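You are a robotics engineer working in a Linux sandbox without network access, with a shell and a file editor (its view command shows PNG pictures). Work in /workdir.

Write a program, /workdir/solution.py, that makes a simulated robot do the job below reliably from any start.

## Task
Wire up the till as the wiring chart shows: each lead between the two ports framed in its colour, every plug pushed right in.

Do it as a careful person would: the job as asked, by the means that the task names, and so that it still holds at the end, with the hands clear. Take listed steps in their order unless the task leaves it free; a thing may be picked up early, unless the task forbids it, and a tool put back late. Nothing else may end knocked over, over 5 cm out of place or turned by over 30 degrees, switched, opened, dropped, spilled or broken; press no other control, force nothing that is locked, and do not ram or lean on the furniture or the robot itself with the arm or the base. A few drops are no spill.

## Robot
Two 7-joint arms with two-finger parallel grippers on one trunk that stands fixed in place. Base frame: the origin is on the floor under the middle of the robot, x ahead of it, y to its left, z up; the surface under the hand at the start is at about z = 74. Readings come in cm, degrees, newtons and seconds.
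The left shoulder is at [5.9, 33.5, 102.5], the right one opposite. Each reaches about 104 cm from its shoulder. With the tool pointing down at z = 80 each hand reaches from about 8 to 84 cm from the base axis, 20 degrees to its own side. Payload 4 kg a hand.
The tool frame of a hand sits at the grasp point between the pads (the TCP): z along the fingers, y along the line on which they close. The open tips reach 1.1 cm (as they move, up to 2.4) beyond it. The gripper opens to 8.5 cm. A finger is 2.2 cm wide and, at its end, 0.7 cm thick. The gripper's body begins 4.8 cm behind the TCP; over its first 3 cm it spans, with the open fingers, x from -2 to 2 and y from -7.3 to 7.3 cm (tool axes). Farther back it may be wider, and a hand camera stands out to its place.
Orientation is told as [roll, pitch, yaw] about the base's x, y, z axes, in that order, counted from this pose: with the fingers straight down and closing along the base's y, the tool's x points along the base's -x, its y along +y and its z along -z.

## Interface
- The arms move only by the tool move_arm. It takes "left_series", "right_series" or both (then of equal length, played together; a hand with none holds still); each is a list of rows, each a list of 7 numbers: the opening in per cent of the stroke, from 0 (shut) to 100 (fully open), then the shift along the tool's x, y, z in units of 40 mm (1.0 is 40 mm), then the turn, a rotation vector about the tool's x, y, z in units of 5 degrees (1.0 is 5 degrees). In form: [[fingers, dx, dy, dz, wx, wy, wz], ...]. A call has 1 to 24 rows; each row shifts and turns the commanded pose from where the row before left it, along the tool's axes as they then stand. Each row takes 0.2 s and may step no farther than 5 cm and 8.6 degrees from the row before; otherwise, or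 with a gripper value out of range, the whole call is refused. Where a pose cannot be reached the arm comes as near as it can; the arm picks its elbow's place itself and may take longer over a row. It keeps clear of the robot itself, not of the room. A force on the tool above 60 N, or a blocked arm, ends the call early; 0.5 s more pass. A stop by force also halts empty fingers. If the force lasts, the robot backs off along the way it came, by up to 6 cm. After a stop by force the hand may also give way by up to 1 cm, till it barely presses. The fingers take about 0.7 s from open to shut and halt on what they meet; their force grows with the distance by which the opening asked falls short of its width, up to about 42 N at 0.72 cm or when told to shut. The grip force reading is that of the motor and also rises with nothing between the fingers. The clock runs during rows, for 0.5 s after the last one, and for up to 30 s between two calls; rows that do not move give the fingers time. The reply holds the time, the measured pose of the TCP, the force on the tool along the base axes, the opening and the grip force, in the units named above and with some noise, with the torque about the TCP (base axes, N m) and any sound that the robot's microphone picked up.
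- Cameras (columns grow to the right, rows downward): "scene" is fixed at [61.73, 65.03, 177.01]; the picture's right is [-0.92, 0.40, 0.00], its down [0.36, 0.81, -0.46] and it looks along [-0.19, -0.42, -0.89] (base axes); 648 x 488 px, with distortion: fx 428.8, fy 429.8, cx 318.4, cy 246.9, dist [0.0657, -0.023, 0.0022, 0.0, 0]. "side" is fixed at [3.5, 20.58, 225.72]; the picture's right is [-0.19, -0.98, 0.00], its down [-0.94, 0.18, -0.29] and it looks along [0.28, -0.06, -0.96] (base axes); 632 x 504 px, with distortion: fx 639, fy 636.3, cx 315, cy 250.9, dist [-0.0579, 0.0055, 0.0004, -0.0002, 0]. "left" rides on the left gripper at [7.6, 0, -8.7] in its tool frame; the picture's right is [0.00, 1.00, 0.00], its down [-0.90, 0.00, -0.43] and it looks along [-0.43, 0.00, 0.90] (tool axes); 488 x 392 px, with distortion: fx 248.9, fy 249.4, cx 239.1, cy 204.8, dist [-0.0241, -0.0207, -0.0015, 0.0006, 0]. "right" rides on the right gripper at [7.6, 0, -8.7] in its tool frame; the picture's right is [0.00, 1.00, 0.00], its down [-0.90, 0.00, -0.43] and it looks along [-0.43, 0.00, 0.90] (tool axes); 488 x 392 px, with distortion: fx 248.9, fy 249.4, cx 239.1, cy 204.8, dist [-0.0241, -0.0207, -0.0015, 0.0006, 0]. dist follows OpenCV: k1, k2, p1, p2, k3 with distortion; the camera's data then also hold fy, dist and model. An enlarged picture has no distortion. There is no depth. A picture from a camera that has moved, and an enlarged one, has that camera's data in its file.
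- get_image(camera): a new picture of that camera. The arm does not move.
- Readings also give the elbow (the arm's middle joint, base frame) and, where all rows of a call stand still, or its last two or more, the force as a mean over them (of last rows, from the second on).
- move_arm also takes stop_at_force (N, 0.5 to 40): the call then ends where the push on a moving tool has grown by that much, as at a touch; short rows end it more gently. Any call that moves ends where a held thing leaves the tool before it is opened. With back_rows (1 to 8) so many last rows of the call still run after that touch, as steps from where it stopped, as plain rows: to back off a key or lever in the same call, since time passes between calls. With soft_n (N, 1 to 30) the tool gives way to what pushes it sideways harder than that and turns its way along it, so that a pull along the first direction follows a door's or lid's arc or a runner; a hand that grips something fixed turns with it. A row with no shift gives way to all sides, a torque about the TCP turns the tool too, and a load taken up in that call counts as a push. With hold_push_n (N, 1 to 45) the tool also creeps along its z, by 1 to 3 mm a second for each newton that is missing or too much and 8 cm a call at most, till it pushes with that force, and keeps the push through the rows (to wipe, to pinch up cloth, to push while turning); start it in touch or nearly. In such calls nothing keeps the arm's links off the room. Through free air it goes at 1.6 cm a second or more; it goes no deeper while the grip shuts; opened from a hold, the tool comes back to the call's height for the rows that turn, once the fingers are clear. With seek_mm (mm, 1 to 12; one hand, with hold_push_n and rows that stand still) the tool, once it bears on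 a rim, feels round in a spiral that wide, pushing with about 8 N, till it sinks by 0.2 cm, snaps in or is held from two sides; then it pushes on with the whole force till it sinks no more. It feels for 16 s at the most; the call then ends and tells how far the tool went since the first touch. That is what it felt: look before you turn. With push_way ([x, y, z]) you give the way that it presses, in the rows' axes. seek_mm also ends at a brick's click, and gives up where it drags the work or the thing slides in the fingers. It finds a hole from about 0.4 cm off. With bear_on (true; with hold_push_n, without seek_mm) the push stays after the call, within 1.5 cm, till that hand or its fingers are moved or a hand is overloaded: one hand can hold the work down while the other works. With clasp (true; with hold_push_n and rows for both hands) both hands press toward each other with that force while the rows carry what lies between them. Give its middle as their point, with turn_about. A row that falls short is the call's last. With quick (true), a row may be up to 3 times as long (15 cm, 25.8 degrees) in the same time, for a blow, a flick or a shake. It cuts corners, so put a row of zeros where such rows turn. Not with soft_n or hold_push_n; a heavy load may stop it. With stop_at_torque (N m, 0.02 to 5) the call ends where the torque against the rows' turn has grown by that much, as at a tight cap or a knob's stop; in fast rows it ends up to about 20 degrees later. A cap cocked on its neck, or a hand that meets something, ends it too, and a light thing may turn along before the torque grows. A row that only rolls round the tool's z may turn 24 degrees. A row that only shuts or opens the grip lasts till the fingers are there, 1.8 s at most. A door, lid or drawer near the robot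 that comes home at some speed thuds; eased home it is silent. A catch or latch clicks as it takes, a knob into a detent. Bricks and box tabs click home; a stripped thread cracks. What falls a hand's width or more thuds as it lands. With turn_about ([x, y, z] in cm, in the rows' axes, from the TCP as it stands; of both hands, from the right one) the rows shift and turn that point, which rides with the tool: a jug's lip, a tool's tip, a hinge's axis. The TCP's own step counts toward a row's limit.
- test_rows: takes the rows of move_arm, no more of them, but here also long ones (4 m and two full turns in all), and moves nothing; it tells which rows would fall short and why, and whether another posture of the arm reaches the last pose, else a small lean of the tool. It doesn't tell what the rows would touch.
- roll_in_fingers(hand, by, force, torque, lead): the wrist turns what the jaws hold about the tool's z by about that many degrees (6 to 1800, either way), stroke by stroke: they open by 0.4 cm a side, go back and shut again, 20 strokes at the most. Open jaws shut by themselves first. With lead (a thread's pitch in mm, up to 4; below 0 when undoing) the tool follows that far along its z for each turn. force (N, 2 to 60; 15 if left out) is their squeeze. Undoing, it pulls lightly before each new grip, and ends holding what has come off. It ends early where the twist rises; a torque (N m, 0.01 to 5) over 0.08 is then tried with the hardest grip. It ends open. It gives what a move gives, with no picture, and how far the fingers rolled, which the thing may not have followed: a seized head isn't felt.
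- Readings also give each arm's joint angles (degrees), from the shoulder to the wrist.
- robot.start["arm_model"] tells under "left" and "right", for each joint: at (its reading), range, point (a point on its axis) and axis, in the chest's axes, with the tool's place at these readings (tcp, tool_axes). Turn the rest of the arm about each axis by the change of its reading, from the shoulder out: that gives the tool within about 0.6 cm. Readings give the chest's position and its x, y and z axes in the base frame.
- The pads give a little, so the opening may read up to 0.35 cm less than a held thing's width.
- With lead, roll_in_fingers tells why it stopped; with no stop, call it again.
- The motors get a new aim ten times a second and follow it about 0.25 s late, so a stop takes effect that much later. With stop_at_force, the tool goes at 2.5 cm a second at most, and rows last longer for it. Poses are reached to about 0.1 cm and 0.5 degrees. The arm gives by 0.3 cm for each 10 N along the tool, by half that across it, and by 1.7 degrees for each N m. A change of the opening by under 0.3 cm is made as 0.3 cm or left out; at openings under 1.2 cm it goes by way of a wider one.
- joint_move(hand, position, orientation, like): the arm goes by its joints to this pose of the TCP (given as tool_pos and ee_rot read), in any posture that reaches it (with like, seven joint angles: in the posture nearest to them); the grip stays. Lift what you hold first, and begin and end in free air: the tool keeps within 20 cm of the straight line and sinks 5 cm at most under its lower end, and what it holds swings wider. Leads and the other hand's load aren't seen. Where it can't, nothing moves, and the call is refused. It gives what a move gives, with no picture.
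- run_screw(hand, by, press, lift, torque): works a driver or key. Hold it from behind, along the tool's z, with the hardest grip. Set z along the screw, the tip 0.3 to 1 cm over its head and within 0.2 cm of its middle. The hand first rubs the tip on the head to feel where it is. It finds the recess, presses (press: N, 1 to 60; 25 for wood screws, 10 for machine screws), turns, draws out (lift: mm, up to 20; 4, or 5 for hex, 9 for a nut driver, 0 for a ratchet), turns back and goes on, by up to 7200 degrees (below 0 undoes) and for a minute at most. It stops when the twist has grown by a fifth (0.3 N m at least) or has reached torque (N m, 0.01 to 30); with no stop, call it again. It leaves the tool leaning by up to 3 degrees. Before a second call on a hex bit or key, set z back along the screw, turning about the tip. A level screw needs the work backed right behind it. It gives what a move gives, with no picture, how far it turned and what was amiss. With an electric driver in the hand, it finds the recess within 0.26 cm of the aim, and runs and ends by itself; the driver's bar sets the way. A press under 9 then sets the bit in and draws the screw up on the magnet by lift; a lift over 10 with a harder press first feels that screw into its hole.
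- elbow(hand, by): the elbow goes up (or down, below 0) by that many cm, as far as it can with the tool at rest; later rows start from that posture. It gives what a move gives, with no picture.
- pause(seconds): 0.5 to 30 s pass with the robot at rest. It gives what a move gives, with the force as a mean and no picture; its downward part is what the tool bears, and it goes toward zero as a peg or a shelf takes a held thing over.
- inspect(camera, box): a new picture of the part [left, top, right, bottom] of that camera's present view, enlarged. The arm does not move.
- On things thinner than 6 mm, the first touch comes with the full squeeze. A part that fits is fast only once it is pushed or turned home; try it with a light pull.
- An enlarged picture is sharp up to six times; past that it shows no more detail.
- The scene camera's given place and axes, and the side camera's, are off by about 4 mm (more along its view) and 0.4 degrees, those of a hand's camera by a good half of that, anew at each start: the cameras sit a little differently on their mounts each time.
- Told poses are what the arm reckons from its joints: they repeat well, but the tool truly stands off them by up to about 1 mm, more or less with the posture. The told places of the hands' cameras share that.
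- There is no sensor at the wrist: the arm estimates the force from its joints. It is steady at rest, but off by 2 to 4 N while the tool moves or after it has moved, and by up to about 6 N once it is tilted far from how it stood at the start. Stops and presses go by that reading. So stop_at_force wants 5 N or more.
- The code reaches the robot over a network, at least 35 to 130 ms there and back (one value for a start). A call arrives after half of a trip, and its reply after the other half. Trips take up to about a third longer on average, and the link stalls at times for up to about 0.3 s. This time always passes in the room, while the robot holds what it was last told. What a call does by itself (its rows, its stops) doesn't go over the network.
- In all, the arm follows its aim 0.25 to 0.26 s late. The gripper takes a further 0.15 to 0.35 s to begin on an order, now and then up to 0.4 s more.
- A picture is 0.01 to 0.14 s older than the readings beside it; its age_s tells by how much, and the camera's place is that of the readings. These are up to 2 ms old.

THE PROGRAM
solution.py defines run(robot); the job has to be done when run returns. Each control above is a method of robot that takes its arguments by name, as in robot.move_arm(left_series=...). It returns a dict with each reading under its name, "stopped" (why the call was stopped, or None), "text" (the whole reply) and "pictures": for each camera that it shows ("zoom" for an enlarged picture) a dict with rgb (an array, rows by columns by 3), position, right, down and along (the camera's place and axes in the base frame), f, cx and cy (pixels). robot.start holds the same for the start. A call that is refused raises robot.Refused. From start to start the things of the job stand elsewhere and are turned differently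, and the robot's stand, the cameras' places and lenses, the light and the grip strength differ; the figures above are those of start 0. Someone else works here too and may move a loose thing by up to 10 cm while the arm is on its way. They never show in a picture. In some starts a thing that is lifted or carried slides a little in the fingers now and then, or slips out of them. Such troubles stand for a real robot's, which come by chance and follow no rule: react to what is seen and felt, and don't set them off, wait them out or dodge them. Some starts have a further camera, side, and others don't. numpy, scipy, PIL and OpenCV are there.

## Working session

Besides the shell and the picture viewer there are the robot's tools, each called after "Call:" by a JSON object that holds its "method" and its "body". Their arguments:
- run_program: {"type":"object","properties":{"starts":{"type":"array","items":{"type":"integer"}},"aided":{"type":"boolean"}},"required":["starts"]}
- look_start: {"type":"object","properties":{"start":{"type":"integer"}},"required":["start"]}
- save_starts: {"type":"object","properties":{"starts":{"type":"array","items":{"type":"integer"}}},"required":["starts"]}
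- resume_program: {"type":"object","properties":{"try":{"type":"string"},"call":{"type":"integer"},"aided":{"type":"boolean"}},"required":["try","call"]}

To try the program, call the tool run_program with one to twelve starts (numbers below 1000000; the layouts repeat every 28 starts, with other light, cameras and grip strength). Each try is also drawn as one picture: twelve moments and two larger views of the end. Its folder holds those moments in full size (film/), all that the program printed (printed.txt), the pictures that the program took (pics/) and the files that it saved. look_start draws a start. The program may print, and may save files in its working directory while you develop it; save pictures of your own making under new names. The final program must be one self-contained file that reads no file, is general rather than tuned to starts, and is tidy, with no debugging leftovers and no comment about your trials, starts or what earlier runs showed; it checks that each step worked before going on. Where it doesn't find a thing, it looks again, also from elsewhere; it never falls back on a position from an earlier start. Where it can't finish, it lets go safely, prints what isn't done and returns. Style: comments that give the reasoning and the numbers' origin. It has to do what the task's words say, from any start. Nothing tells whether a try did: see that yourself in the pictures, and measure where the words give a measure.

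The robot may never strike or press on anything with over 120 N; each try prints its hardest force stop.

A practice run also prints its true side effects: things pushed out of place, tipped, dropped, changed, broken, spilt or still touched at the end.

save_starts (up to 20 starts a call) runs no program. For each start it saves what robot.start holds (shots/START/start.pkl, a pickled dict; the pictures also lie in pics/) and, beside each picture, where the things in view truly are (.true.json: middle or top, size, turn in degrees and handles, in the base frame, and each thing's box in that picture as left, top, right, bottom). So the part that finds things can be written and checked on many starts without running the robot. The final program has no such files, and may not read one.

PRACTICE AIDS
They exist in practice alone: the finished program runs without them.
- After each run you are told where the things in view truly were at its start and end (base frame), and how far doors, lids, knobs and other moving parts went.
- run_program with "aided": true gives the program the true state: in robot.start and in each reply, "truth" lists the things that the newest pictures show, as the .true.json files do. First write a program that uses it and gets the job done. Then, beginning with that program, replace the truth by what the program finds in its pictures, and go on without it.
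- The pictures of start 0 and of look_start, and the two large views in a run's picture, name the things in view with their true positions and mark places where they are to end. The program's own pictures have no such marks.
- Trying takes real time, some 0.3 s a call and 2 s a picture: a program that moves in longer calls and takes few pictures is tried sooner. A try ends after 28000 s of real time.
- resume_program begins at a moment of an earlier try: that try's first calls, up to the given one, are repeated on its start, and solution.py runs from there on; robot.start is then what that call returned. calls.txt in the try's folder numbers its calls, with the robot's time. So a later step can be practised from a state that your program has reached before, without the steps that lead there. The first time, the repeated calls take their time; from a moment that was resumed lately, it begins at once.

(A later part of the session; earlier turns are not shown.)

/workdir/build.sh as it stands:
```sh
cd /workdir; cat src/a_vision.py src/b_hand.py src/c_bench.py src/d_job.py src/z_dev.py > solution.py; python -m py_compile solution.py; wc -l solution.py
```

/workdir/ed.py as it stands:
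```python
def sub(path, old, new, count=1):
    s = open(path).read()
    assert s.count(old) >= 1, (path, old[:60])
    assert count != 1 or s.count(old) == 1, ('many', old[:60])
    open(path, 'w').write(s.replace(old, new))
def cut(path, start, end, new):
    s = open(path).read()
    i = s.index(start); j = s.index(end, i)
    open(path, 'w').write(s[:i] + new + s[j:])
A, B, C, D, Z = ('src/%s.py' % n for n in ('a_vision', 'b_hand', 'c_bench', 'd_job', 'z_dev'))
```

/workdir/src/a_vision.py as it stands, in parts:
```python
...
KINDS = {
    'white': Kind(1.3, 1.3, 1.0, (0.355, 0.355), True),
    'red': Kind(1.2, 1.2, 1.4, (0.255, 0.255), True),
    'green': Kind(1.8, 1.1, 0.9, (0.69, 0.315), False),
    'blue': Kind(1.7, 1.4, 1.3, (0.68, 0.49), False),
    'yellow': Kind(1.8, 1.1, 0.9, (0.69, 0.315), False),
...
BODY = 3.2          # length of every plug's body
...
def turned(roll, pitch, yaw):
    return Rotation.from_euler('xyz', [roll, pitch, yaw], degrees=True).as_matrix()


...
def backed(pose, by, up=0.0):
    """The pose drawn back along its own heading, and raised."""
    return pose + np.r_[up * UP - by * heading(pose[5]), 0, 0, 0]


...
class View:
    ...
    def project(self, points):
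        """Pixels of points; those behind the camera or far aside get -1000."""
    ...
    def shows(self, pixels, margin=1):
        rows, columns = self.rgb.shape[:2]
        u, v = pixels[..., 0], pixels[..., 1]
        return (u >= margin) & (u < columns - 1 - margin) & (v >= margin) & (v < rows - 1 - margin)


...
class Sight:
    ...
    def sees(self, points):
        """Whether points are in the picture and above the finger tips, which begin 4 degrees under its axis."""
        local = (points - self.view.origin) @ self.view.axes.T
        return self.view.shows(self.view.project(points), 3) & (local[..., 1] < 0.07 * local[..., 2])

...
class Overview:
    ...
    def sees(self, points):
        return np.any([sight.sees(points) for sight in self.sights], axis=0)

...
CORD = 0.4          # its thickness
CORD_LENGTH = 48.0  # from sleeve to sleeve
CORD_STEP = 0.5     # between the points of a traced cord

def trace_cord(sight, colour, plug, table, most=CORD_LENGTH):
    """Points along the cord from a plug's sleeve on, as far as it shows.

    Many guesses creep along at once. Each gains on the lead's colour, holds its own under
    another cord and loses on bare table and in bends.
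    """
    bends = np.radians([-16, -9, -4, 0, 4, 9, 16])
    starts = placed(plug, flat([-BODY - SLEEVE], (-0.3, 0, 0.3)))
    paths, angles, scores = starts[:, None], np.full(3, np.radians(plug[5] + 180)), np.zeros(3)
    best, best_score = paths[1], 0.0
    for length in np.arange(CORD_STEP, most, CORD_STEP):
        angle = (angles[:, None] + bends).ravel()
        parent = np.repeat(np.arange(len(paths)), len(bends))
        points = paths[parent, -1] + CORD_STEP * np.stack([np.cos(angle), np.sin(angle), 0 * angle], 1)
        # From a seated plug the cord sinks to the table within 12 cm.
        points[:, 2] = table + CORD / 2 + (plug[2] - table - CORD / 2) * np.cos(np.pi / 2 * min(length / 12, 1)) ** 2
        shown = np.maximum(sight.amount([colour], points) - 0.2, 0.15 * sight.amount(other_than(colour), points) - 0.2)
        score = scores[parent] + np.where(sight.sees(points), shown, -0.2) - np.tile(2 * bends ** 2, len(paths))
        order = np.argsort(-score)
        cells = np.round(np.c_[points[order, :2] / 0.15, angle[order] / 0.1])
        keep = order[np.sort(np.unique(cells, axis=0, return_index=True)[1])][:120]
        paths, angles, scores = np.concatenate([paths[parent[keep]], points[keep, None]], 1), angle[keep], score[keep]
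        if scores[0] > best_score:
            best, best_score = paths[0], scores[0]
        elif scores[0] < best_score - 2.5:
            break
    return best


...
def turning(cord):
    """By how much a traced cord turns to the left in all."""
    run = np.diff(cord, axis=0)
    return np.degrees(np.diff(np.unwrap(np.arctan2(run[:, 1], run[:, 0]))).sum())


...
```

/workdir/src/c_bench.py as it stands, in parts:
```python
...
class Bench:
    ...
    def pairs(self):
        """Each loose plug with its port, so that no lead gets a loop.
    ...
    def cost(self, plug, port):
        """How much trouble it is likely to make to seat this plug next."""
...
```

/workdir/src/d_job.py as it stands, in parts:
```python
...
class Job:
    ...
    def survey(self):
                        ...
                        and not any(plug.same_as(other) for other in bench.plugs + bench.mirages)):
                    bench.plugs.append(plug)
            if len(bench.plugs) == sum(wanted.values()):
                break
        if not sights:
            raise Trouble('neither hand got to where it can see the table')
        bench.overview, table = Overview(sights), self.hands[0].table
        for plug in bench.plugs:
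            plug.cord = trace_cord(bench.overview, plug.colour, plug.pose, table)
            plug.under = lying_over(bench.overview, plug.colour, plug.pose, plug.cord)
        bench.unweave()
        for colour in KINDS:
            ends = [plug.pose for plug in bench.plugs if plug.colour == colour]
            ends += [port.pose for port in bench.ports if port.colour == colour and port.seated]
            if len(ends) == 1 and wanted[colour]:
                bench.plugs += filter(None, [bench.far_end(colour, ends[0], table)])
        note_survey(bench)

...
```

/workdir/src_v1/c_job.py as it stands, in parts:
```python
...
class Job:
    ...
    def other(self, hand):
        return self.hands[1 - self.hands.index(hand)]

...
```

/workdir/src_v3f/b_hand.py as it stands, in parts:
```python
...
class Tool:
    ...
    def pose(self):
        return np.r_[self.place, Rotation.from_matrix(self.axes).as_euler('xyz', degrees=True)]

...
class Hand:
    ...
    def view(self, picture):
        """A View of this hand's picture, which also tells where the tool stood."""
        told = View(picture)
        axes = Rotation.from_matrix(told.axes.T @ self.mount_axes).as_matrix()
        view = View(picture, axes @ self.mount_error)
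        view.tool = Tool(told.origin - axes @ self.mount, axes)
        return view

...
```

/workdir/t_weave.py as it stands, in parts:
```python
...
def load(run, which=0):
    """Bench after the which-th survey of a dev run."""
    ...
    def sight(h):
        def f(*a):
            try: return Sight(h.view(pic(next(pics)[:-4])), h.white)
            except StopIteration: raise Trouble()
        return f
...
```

View /workdir/view/a.png

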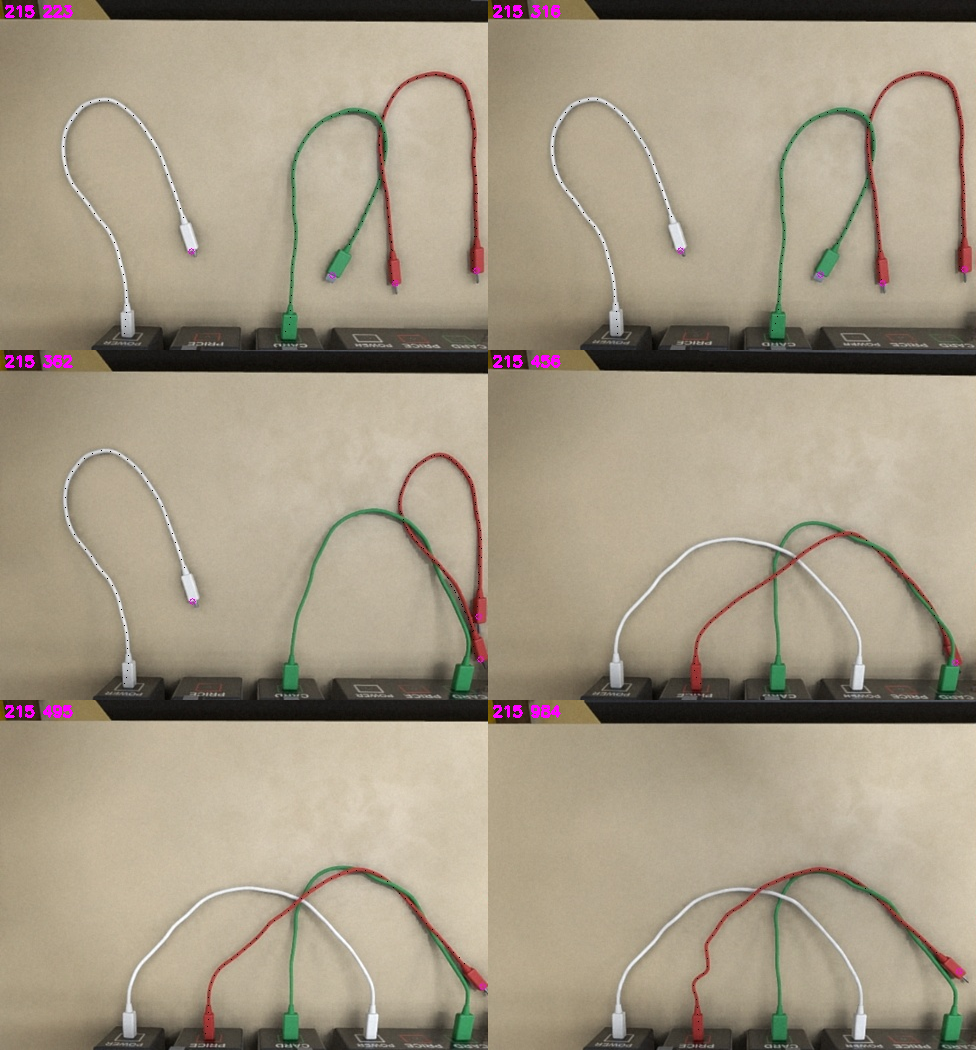

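```bash
cd /workdir && grep -E "survey|costs" runs/042_start215/log.txt | sed -n '15,18p' | cut -c1-150; grep -E "survey|costs|== " runs/034_start187/log.txt | sed -n '22,30p' | cut -c1-150; python - <<'EOF'
from t_weave import *
b=load('042_start215',8)
for p in b.plugs: print(p.colour,p.pose.round(0),len(p.cord)*.5,round(turning(p.cord)),p.hidden)
im=np.concatenate([s.view.rgb[:350] for s in b.overview.sights[:2]],1).astype(np.uint8).copy()
for k,s in enumerate(b.overview.sights[:2]):
    for p,col in zip(b.plugs,((0,255,255),(255,0,255))):
        for q in s.view.project(p.cord)[::2]:
            if 0<q[0]<488: cv2.circle(im,(int(q[0])+488*k,int(q[1])),1,col,-1)
cv2.imwrite('view/a.png',cv2.resize(im[:,330:680,::-1],None,fx=2,fy=2))
EOF
```

```text
[362] survey 2 w(42,-37,12|1.1|48) r(43,-2,12|1.1|46) r(49,-1,24|1.2|48)  #73
[362] costs w-37:0.1 r-2:3.3g r-1:22.6g 
[402] survey 2 r(43,-2,12|1.0|46) r(49,-1,24|1.2|48)  #81
[402] costs r-2:2.2g r-1:22.7g 
[340] survey 2 w(42,-37,12|1.2|48) g(45,-20,-24|1.0|48) r(46,-12,12|1.2|46) r(44,-2,12|1.2|47)  #66
[340] costs w-37:12.4 r-12:4.1g r-2:23.1g g-20:3.3r 
[343] == green ('right', -12.0, True) [ 44.71 -20.13  74.48   0.     0.   -24.  ] [51.49 -5.01 77.89  0.    0.   -0.06] 
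[366] survey 2 w(42,-37,18|1.2|48) g(44,-18,-18|1.0|48) r(44,-12,18|1.2|46) r(44,-2,12|1.2|47)  #70
[366] costs w-37:12.1 r-12:4.3g r-2:23.1g g-18:3.2r 
[369] == green ('right', -12.0, True) [ 44.02 -18.32  74.48   0.     0.   -18.  ] [51.49 -5.01 77.89  0.    0.   -0.06] 
[412] survey 2 w(42,-37,12|1.2|47) r(44,-2,12|1.1|46) r(48,-2,24|1.2|48)  #78
[412] costs w-37:0.1 r-2:3.3g r-2:22.6g 
[413] == white ('right', -12.0, True) [ 41.66 -37.44  74.58   0.     0.    12.  ] [ 51.52 -16.04  77.93   0.     0.    -0.05] 
red [49. -1. 75.  0.  0. 24.] 48.0 192 False
red [43. -2. 74.  0.  0. 12.] 46.0 180 False
```

View /workdir/view/a.png

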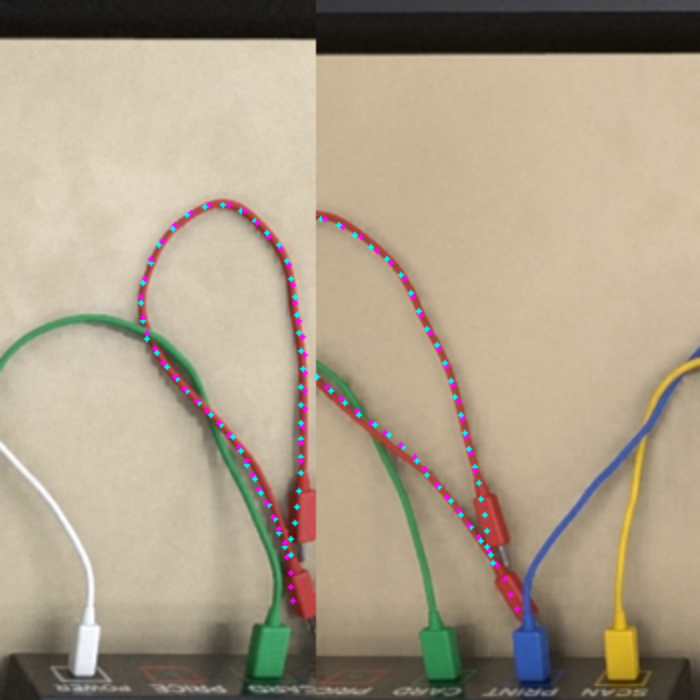

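```bash
cd /workdir && python - <<'EOF'
from ed import *
sub(A, '''def trace_cord(sight, colour, plug, table, most=CORD_LENGTH):
    """Points along the cord from a plug's sleeve on, as far as it shows.

    Many guesses creep along at once. Each gains on the lead's colour, holds its own under
    another cord and loses on bare table and in bends.
    """''', '''def trace_cord(sight, colour, plug, table, most=CORD_LENGTH, twins=()):
    """Points along the cord from a plug's sleeve on, as far as it shows.

    Many guesses creep along at once. Each gains on the lead's colour, holds its own under
    another cord and loses on bare table and in bends. `twins` are the poses of like plugs,
    which must not pass for a piece of the cord's first half.
    """''')
sub(A, """        score = scores[parent] + np.where(sight.sees(points), shown""", """        for twin in twins if length < most / 2 else ():
            ahead, aside, _ = ((points - backed(twin, BODY / 2)[:3]) @ turned(*twin[3:])).T
            shown[(np.abs(ahead) < BODY / 2 + 0.3) & (np.abs(aside) < KINDS[colour].width / 2 + 0.2)] = -0.2
        score = scores[parent] + np.where(sight.sees(points), shown""")
sub(A, "CORD_LENGTH = 48.0  # from sleeve to sleeve", "CORD_LENGTH = 48.0  # between the middles of its plugs")
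sub(D, """            plug.cord = trace_cord(bench.overview, plug.colour, plug.pose, table)
""", """            twins = [other.pose for other in bench.plugs if other.colour == plug.colour and other is not plug]
            plug.cord = trace_cord(bench.overview, plug.colour, plug.pose, table, twins=twins)
""")
EOF
python - <<'EOF'
from t_weave import *
for run,k in (('042_start215',7),('042_start215',8),('034_start187',8),('040_start207',7),('042_start221',7)):
    b=load(run,k)
    print(run,k,[(p.colour[0],p.pose[:2].round(0).tolist(),len(p.cord)*.5,round(turning(p.cord))) for p in b.plugs if p.colour=='red'], ' '.join('%s%.0f>%.0f:%.1f%s' % (p.colour[0], p.pose[0], q.pose[1], b.cost(p, q), ''.join(c[0] for c in p.under)) for p, q in b.pairs()))
EOF
sh build.sh; python undef.py | tail -1
```

```text
042_start215 7 [('r', [49.0, -1.0], 48.0, -194), ('r', [43.0, -2.0], 46.0, 183)] w42>-16:0.1 r49>-35:3.8g r43>-10:22.1g
042_start215 8 [('r', [49.0, -1.0], 48.0, -190), ('r', [43.0, -2.0], 46.0, 180)] r49>-35:2.7g r43>-11:22.2g
034_start187 8 [('r', [44.0, -2.0], 47.0, 205), ('r', [44.0, -12.0], 46.5, -186)] w42>-16:12.1 r44>-35:4.3g r44>-11:23.1g g44>-5:3.2r
040_start207 7 [('r', [49.0, -0.0], 46.5, -252), ('r', [48.0, -20.0], 46.5, 277)] r49>-35:5.2 r48>-10:21.2 y53>7:38.2rb y52>32:9.2rb
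042_start221 7 [('r', [47.0, 5.0], 46.5, 145), ('r', [44.0, -1.0], 47.5, -183)] r44>-30:12.5b r47>-6:36.0by y47>11:4.0b
2088 solution.py
unused globals []
```

Call:
{"method": "run_program", "body": {"starts": [249,277,305,234,262,243,271,224,225,226,227,235]}}

```text
start 249: the program ran to its end; ended at 696 s after 594 calls; force stops 0; side effects: none; picture: runs/043_start249/film.png
truly, at the start (base frame, cm): yellow lead middle [31.6, 3.9, 74.4]; yellow plug middle [44.8, 1.5, 74.5], turned -83.0 degrees; yellow plug middle [43.1, 11.2, 74.5], turned -82.0 degrees; blue lead middle [30.9, 30.4, 74.3]; blue plug middle [44.3, 33.7, 74.7], turned -55.0 degrees; blue plug middle [38.5, 41.9, 74.7], turned -55.0 degrees; green lead middle [28.7, -19.9, 74.3]; green plug middle [38.7, -10.7, 74.5], turned -69.0 degrees; green plug middle [42.3, -20.1, 74.5], turned -69.0 degrees; red lead middle [31.8, 2.7, 74.4]; red plug middle [45.5, 6.0, 74.6], turned -91.0 degrees; red plug middle [43.7, -3.9, 74.6], turned -96.0 degrees; white lead middle [30.6, -33.0, 74.3]; white plug middle [44.2, -31.9, 74.6], turned -107.0 degrees; white plug middle [41.3, -41.4, 74.6], turned -107.0 degrees; receipt printer middle [56.7, 23.4, 79.9], turned -87.0 degrees
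truly, at the end (base frame, cm): yellow lead middle [38.8, 23.7, 76.0]; yellow plug middle [49.9, 10.9, 78.0], turned -90.0 degrees; yellow plug middle [49.7, 37.0, 78.0], turned -85.0 degrees; blue lead middle [37.8, 14.3, 75.8]; blue plug middle [50.1, 5.4, 78.0], turned -91.0 degrees; blue plug middle [50.0, 23.3, 78.0], turned -87.0 degrees; green lead middle [38.7, -11.6, 75.6]; green plug middle [49.9, -0.1, 78.0], turned -90.0 degrees; green plug middle [49.9, -20.5, 77.9], turned -91.0 degrees; red lead middle [38.8, -17.1, 76.0]; red plug middle [50.2, -5.6, 78.0], turned -90.0 degrees; red plug middle [50.1, -30.3, 78.0], turned -91.0 degrees; white lead middle [39.5, -25.6, 75.9]; white plug middle [49.9, -11.2, 78.0], turned -88.0 degrees; white plug middle [49.8, -40.0, 78.0], turned -91.0 degrees; receipt printer middle [58.0, 23.5, 79.9], turned -89.0 degrees
All ten plugs were seen to be right in.

start 277: the program ran to its end; ended at 694 s after 580 calls; force stops 0; side effects: none; picture: runs/043_start277/film.png
truly, at the start (base frame, cm): yellow lead middle [31.6, 3.9, 74.4]; yellow plug middle [44.8, 1.5, 74.5], turned -83.0 degrees; yellow plug middle [43.1, 11.2, 74.5], turned -82.0 degrees; blue lead middle [30.9, 30.4, 74.3]; blue plug middle [44.3, 33.7, 74.7], turned -55.0 degrees; blue plug middle [38.5, 41.9, 74.7], turned -55.0 degrees; green lead middle [28.7, -19.9, 74.3]; green plug middle [38.7, -10.7, 74.5], turned -69.0 degrees; green plug middle [42.3, -20.1, 74.5], turned -69.0 degrees; red lead middle [31.8, 2.7, 74.4]; red plug middle [45.5, 6.0, 74.6], turned -91.0 degrees; red plug middle [43.7, -3.9, 74.6], turned -96.0 degrees; white lead middle [30.6, -33.0, 74.3]; white plug middle [44.2, -31.9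, 74.6], turned -107.0 degrees; white plug middle [41.3, -41.4, 74.6], turned -107.0 degrees; till middle [57.6, -0.1, 86.0], turned -91.0 degrees
truly, at the end (base frame, cm): yellow lead middle [38.8, 23.2, 76.0]; yellow plug middle [49.8, 11.2, 78.0], turned -92.0 degrees; yellow plug middle [49.7, 37.1, 78.0], turned -85.0 degrees; blue lead middle [38.8, 17.4, 75.6]; blue plug middle [49.9, 5.7, 78.0], turned -93.0 degrees; blue plug middle [50.1, 23.7, 78.0], turned -89.0 degrees; green lead middle [38.0, -10.4, 75.8]; green plug middle [49.5, 0.1, 78.0], turned -89.0 degrees; green plug middle [49.9, -20.5, 78.0], turned -90.0 degrees; red lead middle [38.6, -18.3, 76.0]; red plug middle [49.6, -5.4, 78.0], turned -91.0 degrees; red plug middle [50.2, -30.3, 78.0], turned -90.0 degrees; white lead middle [39.3, -25.5, 75.9]; white plug middle [49.2, -10.9, 78.0], turned -91.0 degrees; white plug middle [49.9, -40.0, 78.0], turned -91.0 degrees; receipt printer middle [58.1, 23.7, 79.9], turned -90.0 degrees
All ten plugs were seen to be right in.

start 305: the program ran to its end; ended at 850 s after 755 calls; force stops 0; side effects: none; picture: runs/043_start305/film.png
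truly, at the start (base frame, cm): yellow lead middle [31.6, 3.9, 74.4]; yellow plug middle [44.8, 1.5, 74.5], turned -83.0 degrees; yellow plug middle [43.1, 11.2, 74.5], turned -82.0 degrees; blue lead middle [30.9, 30.4, 74.3]; blue plug middle [44.3, 33.7, 74.7], turned -55.0 degrees; blue plug middle [38.5, 41.9, 74.7], turned -55.0 degrees; green lead middle [28.7, -19.9, 74.3]; green plug middle [38.7, -10.7, 74.5], turned -69.0 degrees; green plug middle [42.3, -20.1, 74.5], turned -69.0 degrees; red lead middle [31.8, 2.7, 74.4]; red plug middle [45.5, 6.0, 74.6], turned -91.0 degrees; red plug middle [43.7, -3.9, 74.6], turned -96.0 degrees; white lead middle [30.6, -33.0, 74.3]; white plug middle [44.2, -31.9, 74.6], turned -107.0 degrees; white plug middle [41.3, -41.4, 74.6], turned -107.0 degrees; receipt printer middle [56.7, 23.4, 79.9], turned -87.0 degrees
truly, at the end (base frame, cm): yellow lead middle [38.8, 23.5, 75.9]; yellow plug middle [49.9, 10.8, 78.0], turned -91.0 degrees; yellow plug middle [49.7, 36.8, 78.0], turned -85.0 degrees; blue lead middle [32.8, 3.7, 75.1]; blue plug middle [50.1, 5.3, 78.0], turned -90.0 degrees; blue plug middle [31.0, 18.4, 74.7], turned -21.0 degrees; green lead middle [38.7, -11.7, 75.6]; green plug middle [49.9, -0.2, 78.0], turned -89.0 degrees; green plug middle [49.9, -20.5, 78.0], turned -90.0 degrees; red lead middle [38.8, -17.2, 76.0]; red plug middle [50.2, -5.7, 78.0], turned -90.0 degrees; red plug middle [50.2, -30.3, 78.0], turned -91.0 degrees; white lead middle [39.6, -25.7, 75.9]; white plug middle [50.0, -11.2, 78.0], turned -89.0 degrees; white plug middle [49.9, -40.0, 78.0], turned -91.0 degrees; receipt printer middle [56.7, 23.4, 79.9], turned -87.0 degrees
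Not done: a blue port was not found.

start 234: the program ran to its end; ended at 724 s after 576 calls; force stops 0; side effects: none; picture: runs/043_start234/film.png
truly, at the start (base frame, cm): yellow lead middle [46.2, -0.2, 74.5]; yellow plug middle [60.1, -0.3, 74.5], turned -70.0 degrees; yellow plug middle [55.6, 9.4, 74.6], turned -67.0 degrees; blue lead middle [36.3, 22.6, 74.2]; blue plug middle [48.5, 16.4, 74.7], turned -96.0 degrees; blue plug middle [49.5, 26.3, 74.7], turned -96.0 degrees; green lead middle [44.8, -34.3, 74.3]; green plug middle [54.1, -24.5, 74.5], turned -65.0 degrees; green plug middle [58.3, -33.5, 74.5], turned -65.0 degrees; red lead middle [45.5, 1.5, 74.3]; red plug middle [59.1, 4.1, 74.6], turned -96.0 degrees; red plug middle [57.2, -5.6, 74.6], turned -101.0 degrees; white lead middle [42.1, -43.1, 74.4]; white plug middle [54.6, -37.8, 74.7], turned -90.0 degrees; white plug middle [54.9, -47.9, 74.6], turned -89.0 degrees; receipt printer middle [71.3, 14.0, 79.9], turned -92.0 degrees
truly, at the end (base frame, cm): yellow lead middle [53.9, 14.5, 76.0]; yellow plug middle [64.9, 1.6, 78.0], turned -92.0 degrees; yellow plug middle [64.9, 27.5, 78.0], turned -89.0 degrees; blue lead middle [52.9, 5.2, 75.8]; blue plug middle [65.1, -3.9, 78.0], turned -91.0 degrees; blue plug middle [65.1, 13.9, 78.0], turned -90.0 degrees; green lead middle [53.2, -19.9, 75.7]; green plug middle [64.9, -9.4, 78.0], turned -90.0 degrees; green plug middle [64.9, -30.1, 77.9], turned -90.0 degrees; red lead middle [53.8, -27.6, 76.0]; red plug middle [65.2, -15.0, 78.0], turned -90.0 degrees; red plug middle [65.2, -40.3, 78.0], turned -90.0 degrees; white lead middle [54.6, -35.0, 75.9]; white plug middle [65.0, -20.5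, 78.0], turned -89.0 degrees; white plug middle [64.7, -50.2, 77.9], turned -97.0 degrees; receipt printer middle [73.1, 13.9, 79.9], turned -90.0 degrees
All ten plugs were seen to be right in.

start 262: the program ran to its end; ended at 690 s after 570 calls; force stops 0; side effects: none; picture: runs/043_start262/film.png
truly, at the start (base frame, cm): yellow lead middle [46.2, -0.2, 74.5]; yellow plug middle [60.1, -0.3, 74.5], turned -70.0 degrees; yellow plug middle [55.6, 9.4, 74.6], turned -67.0 degrees; blue lead middle [36.3, 22.6, 74.2]; blue plug middle [48.5, 16.4, 74.7], turned -96.0 degrees; blue plug middle [49.5, 26.3, 74.7], turned -96.0 degrees; green lead middle [44.8, -34.3, 74.3]; green plug middle [54.1, -24.5, 74.5], turned -65.0 degrees; green plug middle [58.3, -33.5, 74.5], turned -65.0 degrees; red lead middle [45.5, 1.5, 74.3]; red plug middle [59.1, 4.1, 74.6], turned -96.0 degrees; red plug middle [57.2, -5.6, 74.6], turned -101.0 degrees; white lead middle [42.1, -43.1, 74.4]; white plug middle [54.6, -37.8, 74.7], turned -90.0 degrees; white plug middle [54.9, -47.9, 74.6], turned -89.0 degrees; card terminal middle [72.3, -30.0, 77.6], turned -88.0 degrees
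truly, at the end (base frame, cm): yellow lead middle [53.9, 14.5, 76.0]; yellow plug middle [64.9, 1.6, 77.9], turned -92.0 degrees; yellow plug middle [64.9, 27.5, 78.0], turned -90.0 degrees; blue lead middle [52.9, 5.2, 75.8]; blue plug middle [65.1, -4.0, 78.0], turned -91.0 degrees; blue plug middle [65.1, 13.9, 78.0], turned -89.0 degrees; green lead middle [53.2, -19.8, 75.7]; green plug middle [64.9, -9.5, 78.0], turned -90.0 degrees; green plug middle [64.9, -29.9, 78.0], turned -90.0 degrees; red lead middle [53.7, -27.6, 76.0]; red plug middle [65.0, -15.0, 78.0], turned -90.0 degrees; red plug middle [65.1, -40.3, 78.0], turned -90.0 degrees; white lead middle [54.5, -34.8, 76.0]; white plug middle [65.0, -20.5, 78.0], turned -89.0 degrees; white plug middle [64.7, -49.9, 78.0], turned -98.0 degrees; receipt printer middle [73.1, 13.9, 79.9], turned -90.0 degrees
All ten plugs were seen to be right in.

start 243: the program ran to its end; ended at 1254 s after 1010 calls; force stops 0; side effects: none; picture: runs/043_start243/film.png
truly, at the start (base frame, cm): yellow lead middle [28.0, 5.8, 74.3]; yellow plug middle [41.5, 4.0, 74.5], turned -76.0 degrees; yellow plug middle [39.1, 13.7, 74.5], turned -76.0 degrees; blue lead middle [26.8, 30.4, 74.3]; blue plug middle [36.0, 20.1, 74.7], turned -117.0 degrees; blue plug middle [40.5, 29.1, 74.7], turned -117.0 degrees; green lead middle [29.5, -19.3, 74.4]; green plug middle [42.9, -19.4, 74.5], turned -111.0 degrees; green plug middle [39.6, -28.5, 74.5], turned -112.0 degrees; red lead middle [30.8, -9.8, 74.4]; red plug middle [42.7, -2.4, 74.6], turned -77.0 degrees; red plug middle [44.3, -12.3, 74.6], turned -79.0 degrees; white lead middle [30.5, -47.7, 74.3]; white plug middle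 [39.8, -37.8, 74.6], turned -65.0 degrees; white plug middle [44.1, -46.9, 74.6], turned -65.0 degrees; receipt printer middle [57.2, 18.0, 79.9], turned -94.0 degrees
truly, at the end (base frame, cm): yellow lead middle [38.7, 16.5, 76.0]; yellow plug middle [49.9, 6.0, 77.9], turned -90.0 degrees; yellow plug middle [49.7, 30.2, 78.0], turned -85.0 degrees; blue lead middle [38.4, 11.9, 76.2]; blue plug middle [50.1, 0.6, 78.0], turned -92.0 degrees; blue plug middle [50.1, 18.1, 78.0], turned -92.0 degrees; green lead middle [38.2, -15.3, 75.7]; green plug middle [49.9, -5.0, 77.9], turned -90.0 degrees; green plug middle [49.9, -25.4, 77.9], turned -93.0 degrees; red lead middle [39.1, -21.6, 76.1]; red plug middle [50.1, -10.5, 78.0], turned -90.0 degrees; red plug middle [50.2, -35.3, 78.1], turned -90.0 degrees; white lead middle [39.3, -29.8, 76.0]; white plug middle [49.8, -16.1, 78.0], turned -88.0 degrees; white plug middle [49.8, -44.6, 78.0], turned -94.0 degrees; receipt printer middle [58.1, 18.0, 79.9], turned -90.0 degrees
All ten plugs were seen to be right in.

start 271: the program ran to its end; ended at 738 s after 628 calls; force stops 0; side effects: none; picture: runs/043_start271/film.png
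truly, at the start (base frame, cm): yellow lead middle [28.0, 5.8, 74.3]; yellow plug middle [41.5, 4.0, 74.5], turned -76.0 degrees; yellow plug middle [39.1, 13.7, 74.5], turned -76.0 degrees; blue lead middle [26.8, 30.3, 74.3]; blue plug middle [36.0, 20.1, 74.7], turned -117.0 degrees; blue plug middle [40.5, 29.1, 74.7], turned -117.0 degrees; green lead middle [29.5, -19.3, 74.4]; green plug middle [42.9, -19.4, 74.5], turned -111.0 degrees; green plug middle [39.6, -28.6, 74.5], turned -112.0 degrees; red lead middle [30.8, -9.8, 74.4]; red plug middle [42.7, -2.4, 74.6], turned -77.0 degrees; red plug middle [44.3, -12.3, 74.6], turned -79.0 degrees; white lead middle [30.5, -47.7, 74.3]; white plug middle [39.8, -37.9, 74.6], turned -65.0 degrees; white plug middle [44.0, -46.9, 74.6], turned -65.0 degrees; price display middle [58.0, -35.3, 84.4], turned -90.0 degrees
truly, at the end (base frame, cm): yellow lead middle [38.7, 16.4, 76.0]; yellow plug middle [49.9, 6.0, 77.9], turned -90.0 degrees; yellow plug middle [49.6, 30.1, 78.0], turned -85.0 degrees; blue lead middle [38.2, 12.1, 76.1]; blue plug middle [50.1, 0.5, 78.0], turned -92.0 degrees; blue plug middle [49.7, 18.6, 78.0], turned -94.0 degrees; green lead middle [38.7, -16.6, 75.6]; green plug middle [49.9, -5.0, 78.0], turned -90.0 degrees; green plug middle [49.9, -25.5, 77.9], turned -90.0 degrees; red lead middle [38.8, -22.1, 76.1]; red plug middle [50.2, -10.5, 78.0], turned -90.0 degrees; red plug middle [50.2, -35.3, 78.0], turned -90.0 degrees; white lead middle [39.6, -30.6, 75.9]; white plug middle [50.0, -16.1, 78.0], turned -89.0 degrees; white plug middle [49.9, -45.2, 78.0], turned -92.0 degrees; receipt printer middle [57.7, 18.0, 79.9], turned -94.0 degrees
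All ten plugs were seen to be right in.

start 224: the program ran to its end; ended at 729 s after 614 calls; force stops 0; side effects: none; picture: runs/043_start224/film.png
truly, at the start (base frame, cm): yellow lead middle [30.1, 14.5, 74.3]; yellow plug middle [43.2, 10.6, 74.5], turned -87.0 degrees; yellow plug middle [42.3, 20.5, 74.5], turned -85.0 degrees; blue lead middle [29.5, 27.2, 74.3]; blue plug middle [43.2, 28.5, 74.7], turned -63.0 degrees; blue plug middle [38.7, 37.4, 74.7], turned -63.0 degrees; green lead middle [36.4, -16.9, 74.3]; green plug middle [48.6, -11.0, 74.5], turned -86.0 degrees; green plug middle [49.3, -20.9, 74.5], turned -86.0 degrees; red lead middle [37.0, 4.2, 74.3]; red plug middle [50.4, 7.9, 74.6], turned -96.0 degrees; red plug middle [49.3, -2.1, 74.6], turned -96.0 degrees; white lead middle [36.3, -32.5, 74.3]; white plug middle [48.6, -26.7, 74.6], turned -86.0 degrees; white plug middle [49.3, -36.6, 74.6], turned -86.0 degrees; price display middle [61.6, -30.5, 84.4], turned -89.0 degrees
truly, at the end (base frame, cm): yellow lead middle [43.5, 21.2, 76.1]; yellow plug middle [54.9, 11.0, 77.9], turned -90.0 degrees; yellow plug middle [54.2, 35.2, 78.0], turned -81.0 degrees; blue lead middle [43.3, 16.5, 76.2]; blue plug middle [55.1, 5.5, 78.0], turned -91.0 degrees; blue plug middle [55.1, 22.4, 78.0], turned -90.0 degrees; green lead middle [43.2, -10.4, 75.7]; green plug middle [54.9, 0.0, 78.0], turned -89.0 degrees; green plug middle [54.9, -20.5, 78.0], turned -90.0 degrees; red lead middle [43.7, -18.1, 76.0]; red plug middle [55.2, -5.5, 78.0], turned -90.0 degrees; red plug middle [55.1, -30.3, 78.0], turned -90.0 degrees; white lead middle [44.6, -25.8, 75.9]; white plug middle [54.9, -11.1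, 78.0], turned -88.0 degrees; white plug middle [54.9, -40.3, 78.0], turned -91.0 degrees; receipt printer middle [63.1, 22.3, 79.9], turned -90.0 degrees
All ten plugs were seen to be right in.

start 225: the program ran to its end; ended at 754 s after 616 calls; force stops 0; side effects: none; picture: runs/043_start225/film.png
truly, at the start (base frame, cm): yellow lead middle [33.1, 2.3, 74.4]; yellow plug middle [47.0, 3.2, 74.5], turned -69.0 degrees; yellow plug middle [42.3, 11.8, 74.5], turned -67.0 degrees; blue lead middle [31.2, 29.1, 74.3]; blue plug middle [41.8, 20.4, 74.7], turned -108.0 degrees; blue plug middle [44.9, 29.9, 74.7], turned -108.0 degrees; green lead middle [26.4, -8.7, 74.4]; green plug middle [39.6, -10.6, 74.5], turned -116.0 degrees; green plug middle [34.9, -19.5, 74.5], turned -118.0 degrees; red lead middle [35.7, -13.3, 74.4]; red plug middle [46.9, -7.6, 74.6], turned -74.0 degrees; red plug middle [49.8, -17.2, 74.6], turned -73.0 degrees; white lead middle [37.5, -38.1, 74.3]; white plug middle [50.7, -34.9, 74.6], turned -98.0 degrees; white plug middle [49.3, -44.8, 74.6], turned -98.0 degrees; price display middle [63.0, -40.3, 84.4], turned -90.0 degrees
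truly, at the end (base frame, cm): yellow lead middle [47.5, 8.8, 76.8]; yellow plug middle [54.9, 0.3, 78.0], turned -88.0 degrees; yellow plug middle [54.9, 26.4, 78.1], turned -90.0 degrees; blue lead middle [42.8, 3.0, 76.0]; blue plug middle [55.1, -5.1, 78.0], turned -91.0 degrees; blue plug middle [55.1, 12.0, 78.0], turned -88.0 degrees; green lead middle [46.0, -15.3, 76.8]; green plug middle [54.9, -10.6, 78.0], turned -91.0 degrees; green plug middle [54.9, -30.5, 78.0], turned -91.0 degrees; red lead middle [43.7, -27.1, 75.9]; red plug middle [55.0, -16.1, 78.0], turned -90.0 degrees; red plug middle [55.2, -40.3, 78.0], turned -90.0 degrees; white lead middle [44.4, -35.8, 75.8]; white plug middle [54.9, -21.7, 78.0], turned -89.0 degrees; white plug middle [54.8, -50.0, 78.0], turned -91.0 degrees; receipt printer middle [63.0, 12.1, 79.9], turned -89.0 degrees
All ten plugs were seen to be right in.

start 226: the program ran to its end; ended at 698 s after 583 calls; force stops 0; side effects: none; picture: runs/043_start226/film.png
truly, at the start (base frame, cm): yellow lead middle [32.0, 14.2, 74.2]; yellow plug middle [43.6, 7.1, 74.6], turned -100.0 degrees; yellow plug middle [45.3, 17.1, 74.5], turned -100.0 degrees; blue lead middle [37.4, 30.0, 74.3]; blue plug middle [49.0, 22.6, 74.7], turned -101.0 degrees; blue plug middle [50.9, 32.4, 74.7], turned -101.0 degrees; green lead middle [42.1, -17.1, 74.3]; green plug middle [52.6, -8.4, 74.5], turned -72.0 degrees; green plug middle [55.6, -17.9, 74.5], turned -72.0 degrees; red lead middle [39.1, 2.7, 74.3]; red plug middle [51.1, 9.7, 74.6], turned -82.0 degrees; red plug middle [52.7, -0.2, 74.6], turned -81.0 degrees; white lead middle [40.5, -35.6, 74.3]; white plug middle [48.1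, -24.3, 74.6], turned -56.0 degrees; white plug middle [53.8, -32.6, 74.6], turned -56.0 degrees; receipt printer middle [68.0, 28.5, 79.9], turned -90.0 degrees
truly, at the end (base frame, cm): yellow lead middle [49.3, 23.7, 76.6]; yellow plug middle [59.8, 16.3, 77.9], turned -89.0 degrees; yellow plug middle [59.4, 39.2, 78.0], turned -71.0 degrees; blue lead middle [47.9, 20.6, 76.0]; blue plug middle [60.1, 10.9, 78.0], turned -92.0 degrees; blue plug middle [60.1, 28.5, 78.0], turned -90.0 degrees; green lead middle [48.7, -6.4, 75.6]; green plug middle [59.9, 5.3, 78.0], turned -90.0 degrees; green plug middle [59.9, -15.5, 77.9], turned -91.0 degrees; red lead middle [48.9, -11.9, 76.1]; red plug middle [60.2, -0.1, 78.0], turned -90.0 degrees; red plug middle [60.2, -25.3, 78.0], turned -91.0 degrees; white lead middle [49.9, -20.9, 75.9]; white plug middle [59.9, -5.7, 78.0], turned -88.0 degrees; white plug middle [59.9, -35.9, 78.0], turned -92.0 degrees; receipt printer middle [68.1, 28.5, 79.9], turned -90.0 degrees
All ten plugs were seen to be right in.

start 227: the program ran to its end; ended at 846 s after 677 calls; force stops 0; side effects: none; picture: runs/043_start227/film.png
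truly, at the start (base frame, cm): yellow lead middle [34.2, 15.9, 74.3]; yellow plug middle [43.8, 6.2, 74.5], turned -112.0 degrees; yellow plug middle [47.6, 15.4, 74.5], turned -111.0 degrees; blue lead middle [39.2, 42.8, 74.3]; blue plug middle [51.8, 37.2, 74.7], turned -93.0 degrees; blue plug middle [52.3, 47.2, 74.7], turned -93.0 degrees; green lead middle [41.8, -9.6, 74.3]; green plug middle [55.3, -8.7, 74.5], turned -108.0 degrees; green plug middle [52.3, -18.2, 74.5], turned -108.0 degrees; red lead middle [39.7, 15.6, 74.4]; red plug middle [51.6, 21.8, 74.6], turned -89.0 degrees; red plug middle [53.5, 10.9, 74.6], turned -87.0 degrees; white lead middle [39.9, -34.9, 74.3]; white plug middle [51.4, -27.6, 74.6], turned -79.0 degrees; white plug middle [53.3, -37.5, 74.6], turned -79.0 degrees; receipt printer middle [67.0, 28.9, 79.9], turned -90.0 degrees
truly, at the end (base frame, cm): yellow lead middle [48.9, 28.9, 76.1]; yellow plug middle [59.9, 16.0, 78.0], turned -90.0 degrees; yellow plug middle [59.9, 41.9, 78.0], turned -88.0 degrees; blue lead middle [48.0, 19.9, 75.8]; blue plug middle [60.1, 10.5, 78.0], turned -91.0 degrees; blue plug middle [60.1, 28.9, 78.0], turned -89.0 degrees; green lead middle [48.2, -4.8, 75.7]; green plug middle [59.9, 5.0, 78.0], turned -90.0 degrees; green plug middle [59.9, -15.4, 77.9], turned -91.0 degrees; red lead middle [48.8, -13.1, 76.0]; red plug middle [60.2, -0.5, 78.0], turned -90.0 degrees; red plug middle [60.2, -25.3, 78.0], turned -90.0 degrees; white lead middle [49.6, -20.6, 75.9]; white plug middle [59.9, -6.0, 78.0], turned -89.0 degrees; white plug middle [59.9, -35.0, 78.0], turned -89.0 degrees; receipt printer middle [68.1, 28.9, 79.9], turned -90.0 degrees
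All ten plugs were seen to be right in.

start 235: the program ran to its end; ended at 905 s after 695 calls; force stops 0; side effects: none; picture: runs/043_start235/film.png
truly, at the start (base frame, cm): yellow lead middle [38.8, 0.7, 74.3]; yellow plug middle [51.8, -3.2, 74.5], turned -85.0 degrees; yellow plug middle [51.0, 6.7, 74.5], turned -85.0 degrees; blue lead middle [37.5, 23.3, 74.3]; blue plug middle [51.1, 25.4, 74.7], turned -60.0 degrees; blue plug middle [46.1, 34.0, 74.7], turned -60.0 degrees; green lead middle [34.5, -15.4, 74.3]; green plug middle [44.4, -6.1, 74.5], turned -68.0 degrees; green plug middle [48.1, -15.4, 74.5], turned -68.0 degrees; red lead middle [41.3, -1.5, 74.5]; red plug middle [54.7, 1.2, 74.6], turned -101.0 degrees; red plug middle [52.8, -8.6, 74.6], turned -101.0 degrees; white lead middle [31.6, -32.8, 74.2]; white plug middle [45.1, -31.7, 74.6], turned -107.0 degrees; white plug middle [42.2, -41.3, 74.6], turned -107.0 degrees; receipt printer middle [67.4, 18.8, 79.9], turned -91.0 degrees
truly, at the end (base frame, cm): yellow lead middle [48.9, 19.2, 76.3]; yellow plug middle [59.9, 6.0, 78.1], turned -90.0 degrees; yellow plug middle [59.6, 32.1, 78.0], turned -94.0 degrees; blue lead middle [50.5, 9.3, 76.4]; blue plug middle [60.1, 0.5, 78.0], turned -90.0 degrees; blue plug middle [60.1, 18.7, 78.0], turned -89.0 degrees; green lead middle [48.9, -17.4, 75.8]; green plug middle [59.9, -5.0, 78.0], turned -90.0 degrees; green plug middle [59.9, -25.6, 78.0], turned -89.0 degrees; red lead middle [49.1, -21.5, 76.2]; red plug middle [60.2, -10.5, 78.0], turned -90.0 degrees; red plug middle [60.2, -35.2, 78.0], turned -91.0 degrees; white lead middle [49.7, -30.5, 75.8]; white plug middle [60.0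, -16.0, 78.0], turned -89.0 degrees; white plug middle [59.9, -45.2, 78.0], turned -93.0 degrees; receipt printer middle [68.1, 18.8, 79.9], turned -90.0 degrees
All ten plugs were seen to be right in.
```

```bash
cd /workdir; grep -E "\] (port|table|camera|gauge)" runs/043_start305/log.txt | cut -c1-110 | head -70
```

```text
[6] camera right [-0.37  0.09  0.24]  #1
[10] camera left [-0.16 -0.22 -0.08]  #2
[14] port white [ 50.78 -11.    78.04   0.     0.    -1.33] 1.00  #3
[15] port white [ 51.43 -39.83  78.     0.     0.    -0.15] 1.00  #4
[16] port red [50.89 -5.56 78.07  0.    0.   -1.39] 1.00  #5
[20] port yellow [51.1  11.06 78.05  0.    0.   -1.14] 1.00  #6
[21] port yellow [49.33 36.09 78.04  0.    0.    6.71] 1.00  #7
[22] port blue [50.93  5.62 78.09  0.    0.   -1.38] 1.00  #8
[26] port red [ 51.41 -30.09  78.03   0.     0.    -0.17] 1.00  #9
[27] port green [ 52.44 -20.25  77.91   0.     0.    33.56] 0.46  #10
[28] port green [51.08  0.06 77.95  0.    0.   -1.63] 1.00  #11
[34] port white [ 51.42 -14.29  78.11   0.     0.    14.44] 0.48  #12
[50] port green [ 51.38 -20.53  78.11   0.     0.     0.  ] 1.00  #13
[84] port blue [ 50.63  23.01  77.97   0.     0.   -37.09] 0.50  #14
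[84] table 74.04 face 51.08 -1.87 
[88] gauge right [ 51.38 -20.5   77.97   0.     0.    -0.37] 1.00  #15
[92] gauge left [51.22 11.02 77.89  0.    0.   -1.29] 1.00  #16
```

```bash
cd /workdir && ls runs/043_start305/pics | grep -E "(left|right).png" | tr '\n' ' '; python - <<'EOF'
import cv2,numpy as np,glob
fs=sorted(glob.glob('runs/043_start305/pics/0[0-9][0-9]_left.png'))[1:4]
ims=[cv2.imread(f) for f in fs]+[cv2.imread('runs/043_start305/n014.jpg')]
cv2.imwrite('view/a.png',np.concatenate([np.concatenate(ims[:2],1),np.concatenate(ims[2:],1)],0))
EOF
```

```text
000_left.png 000_right.png 015_right.png 021_left.png 028_right.png 036_left.png 041_right.png 045_left.png 048_right.png 052_left.png 055_right.png 060_left.png 063_right.png 069_left.png 075_right.png 081_left.png 084_right.png 088_left.png 091_right.png 094_left.png 808_right.png 809_left.png 
```

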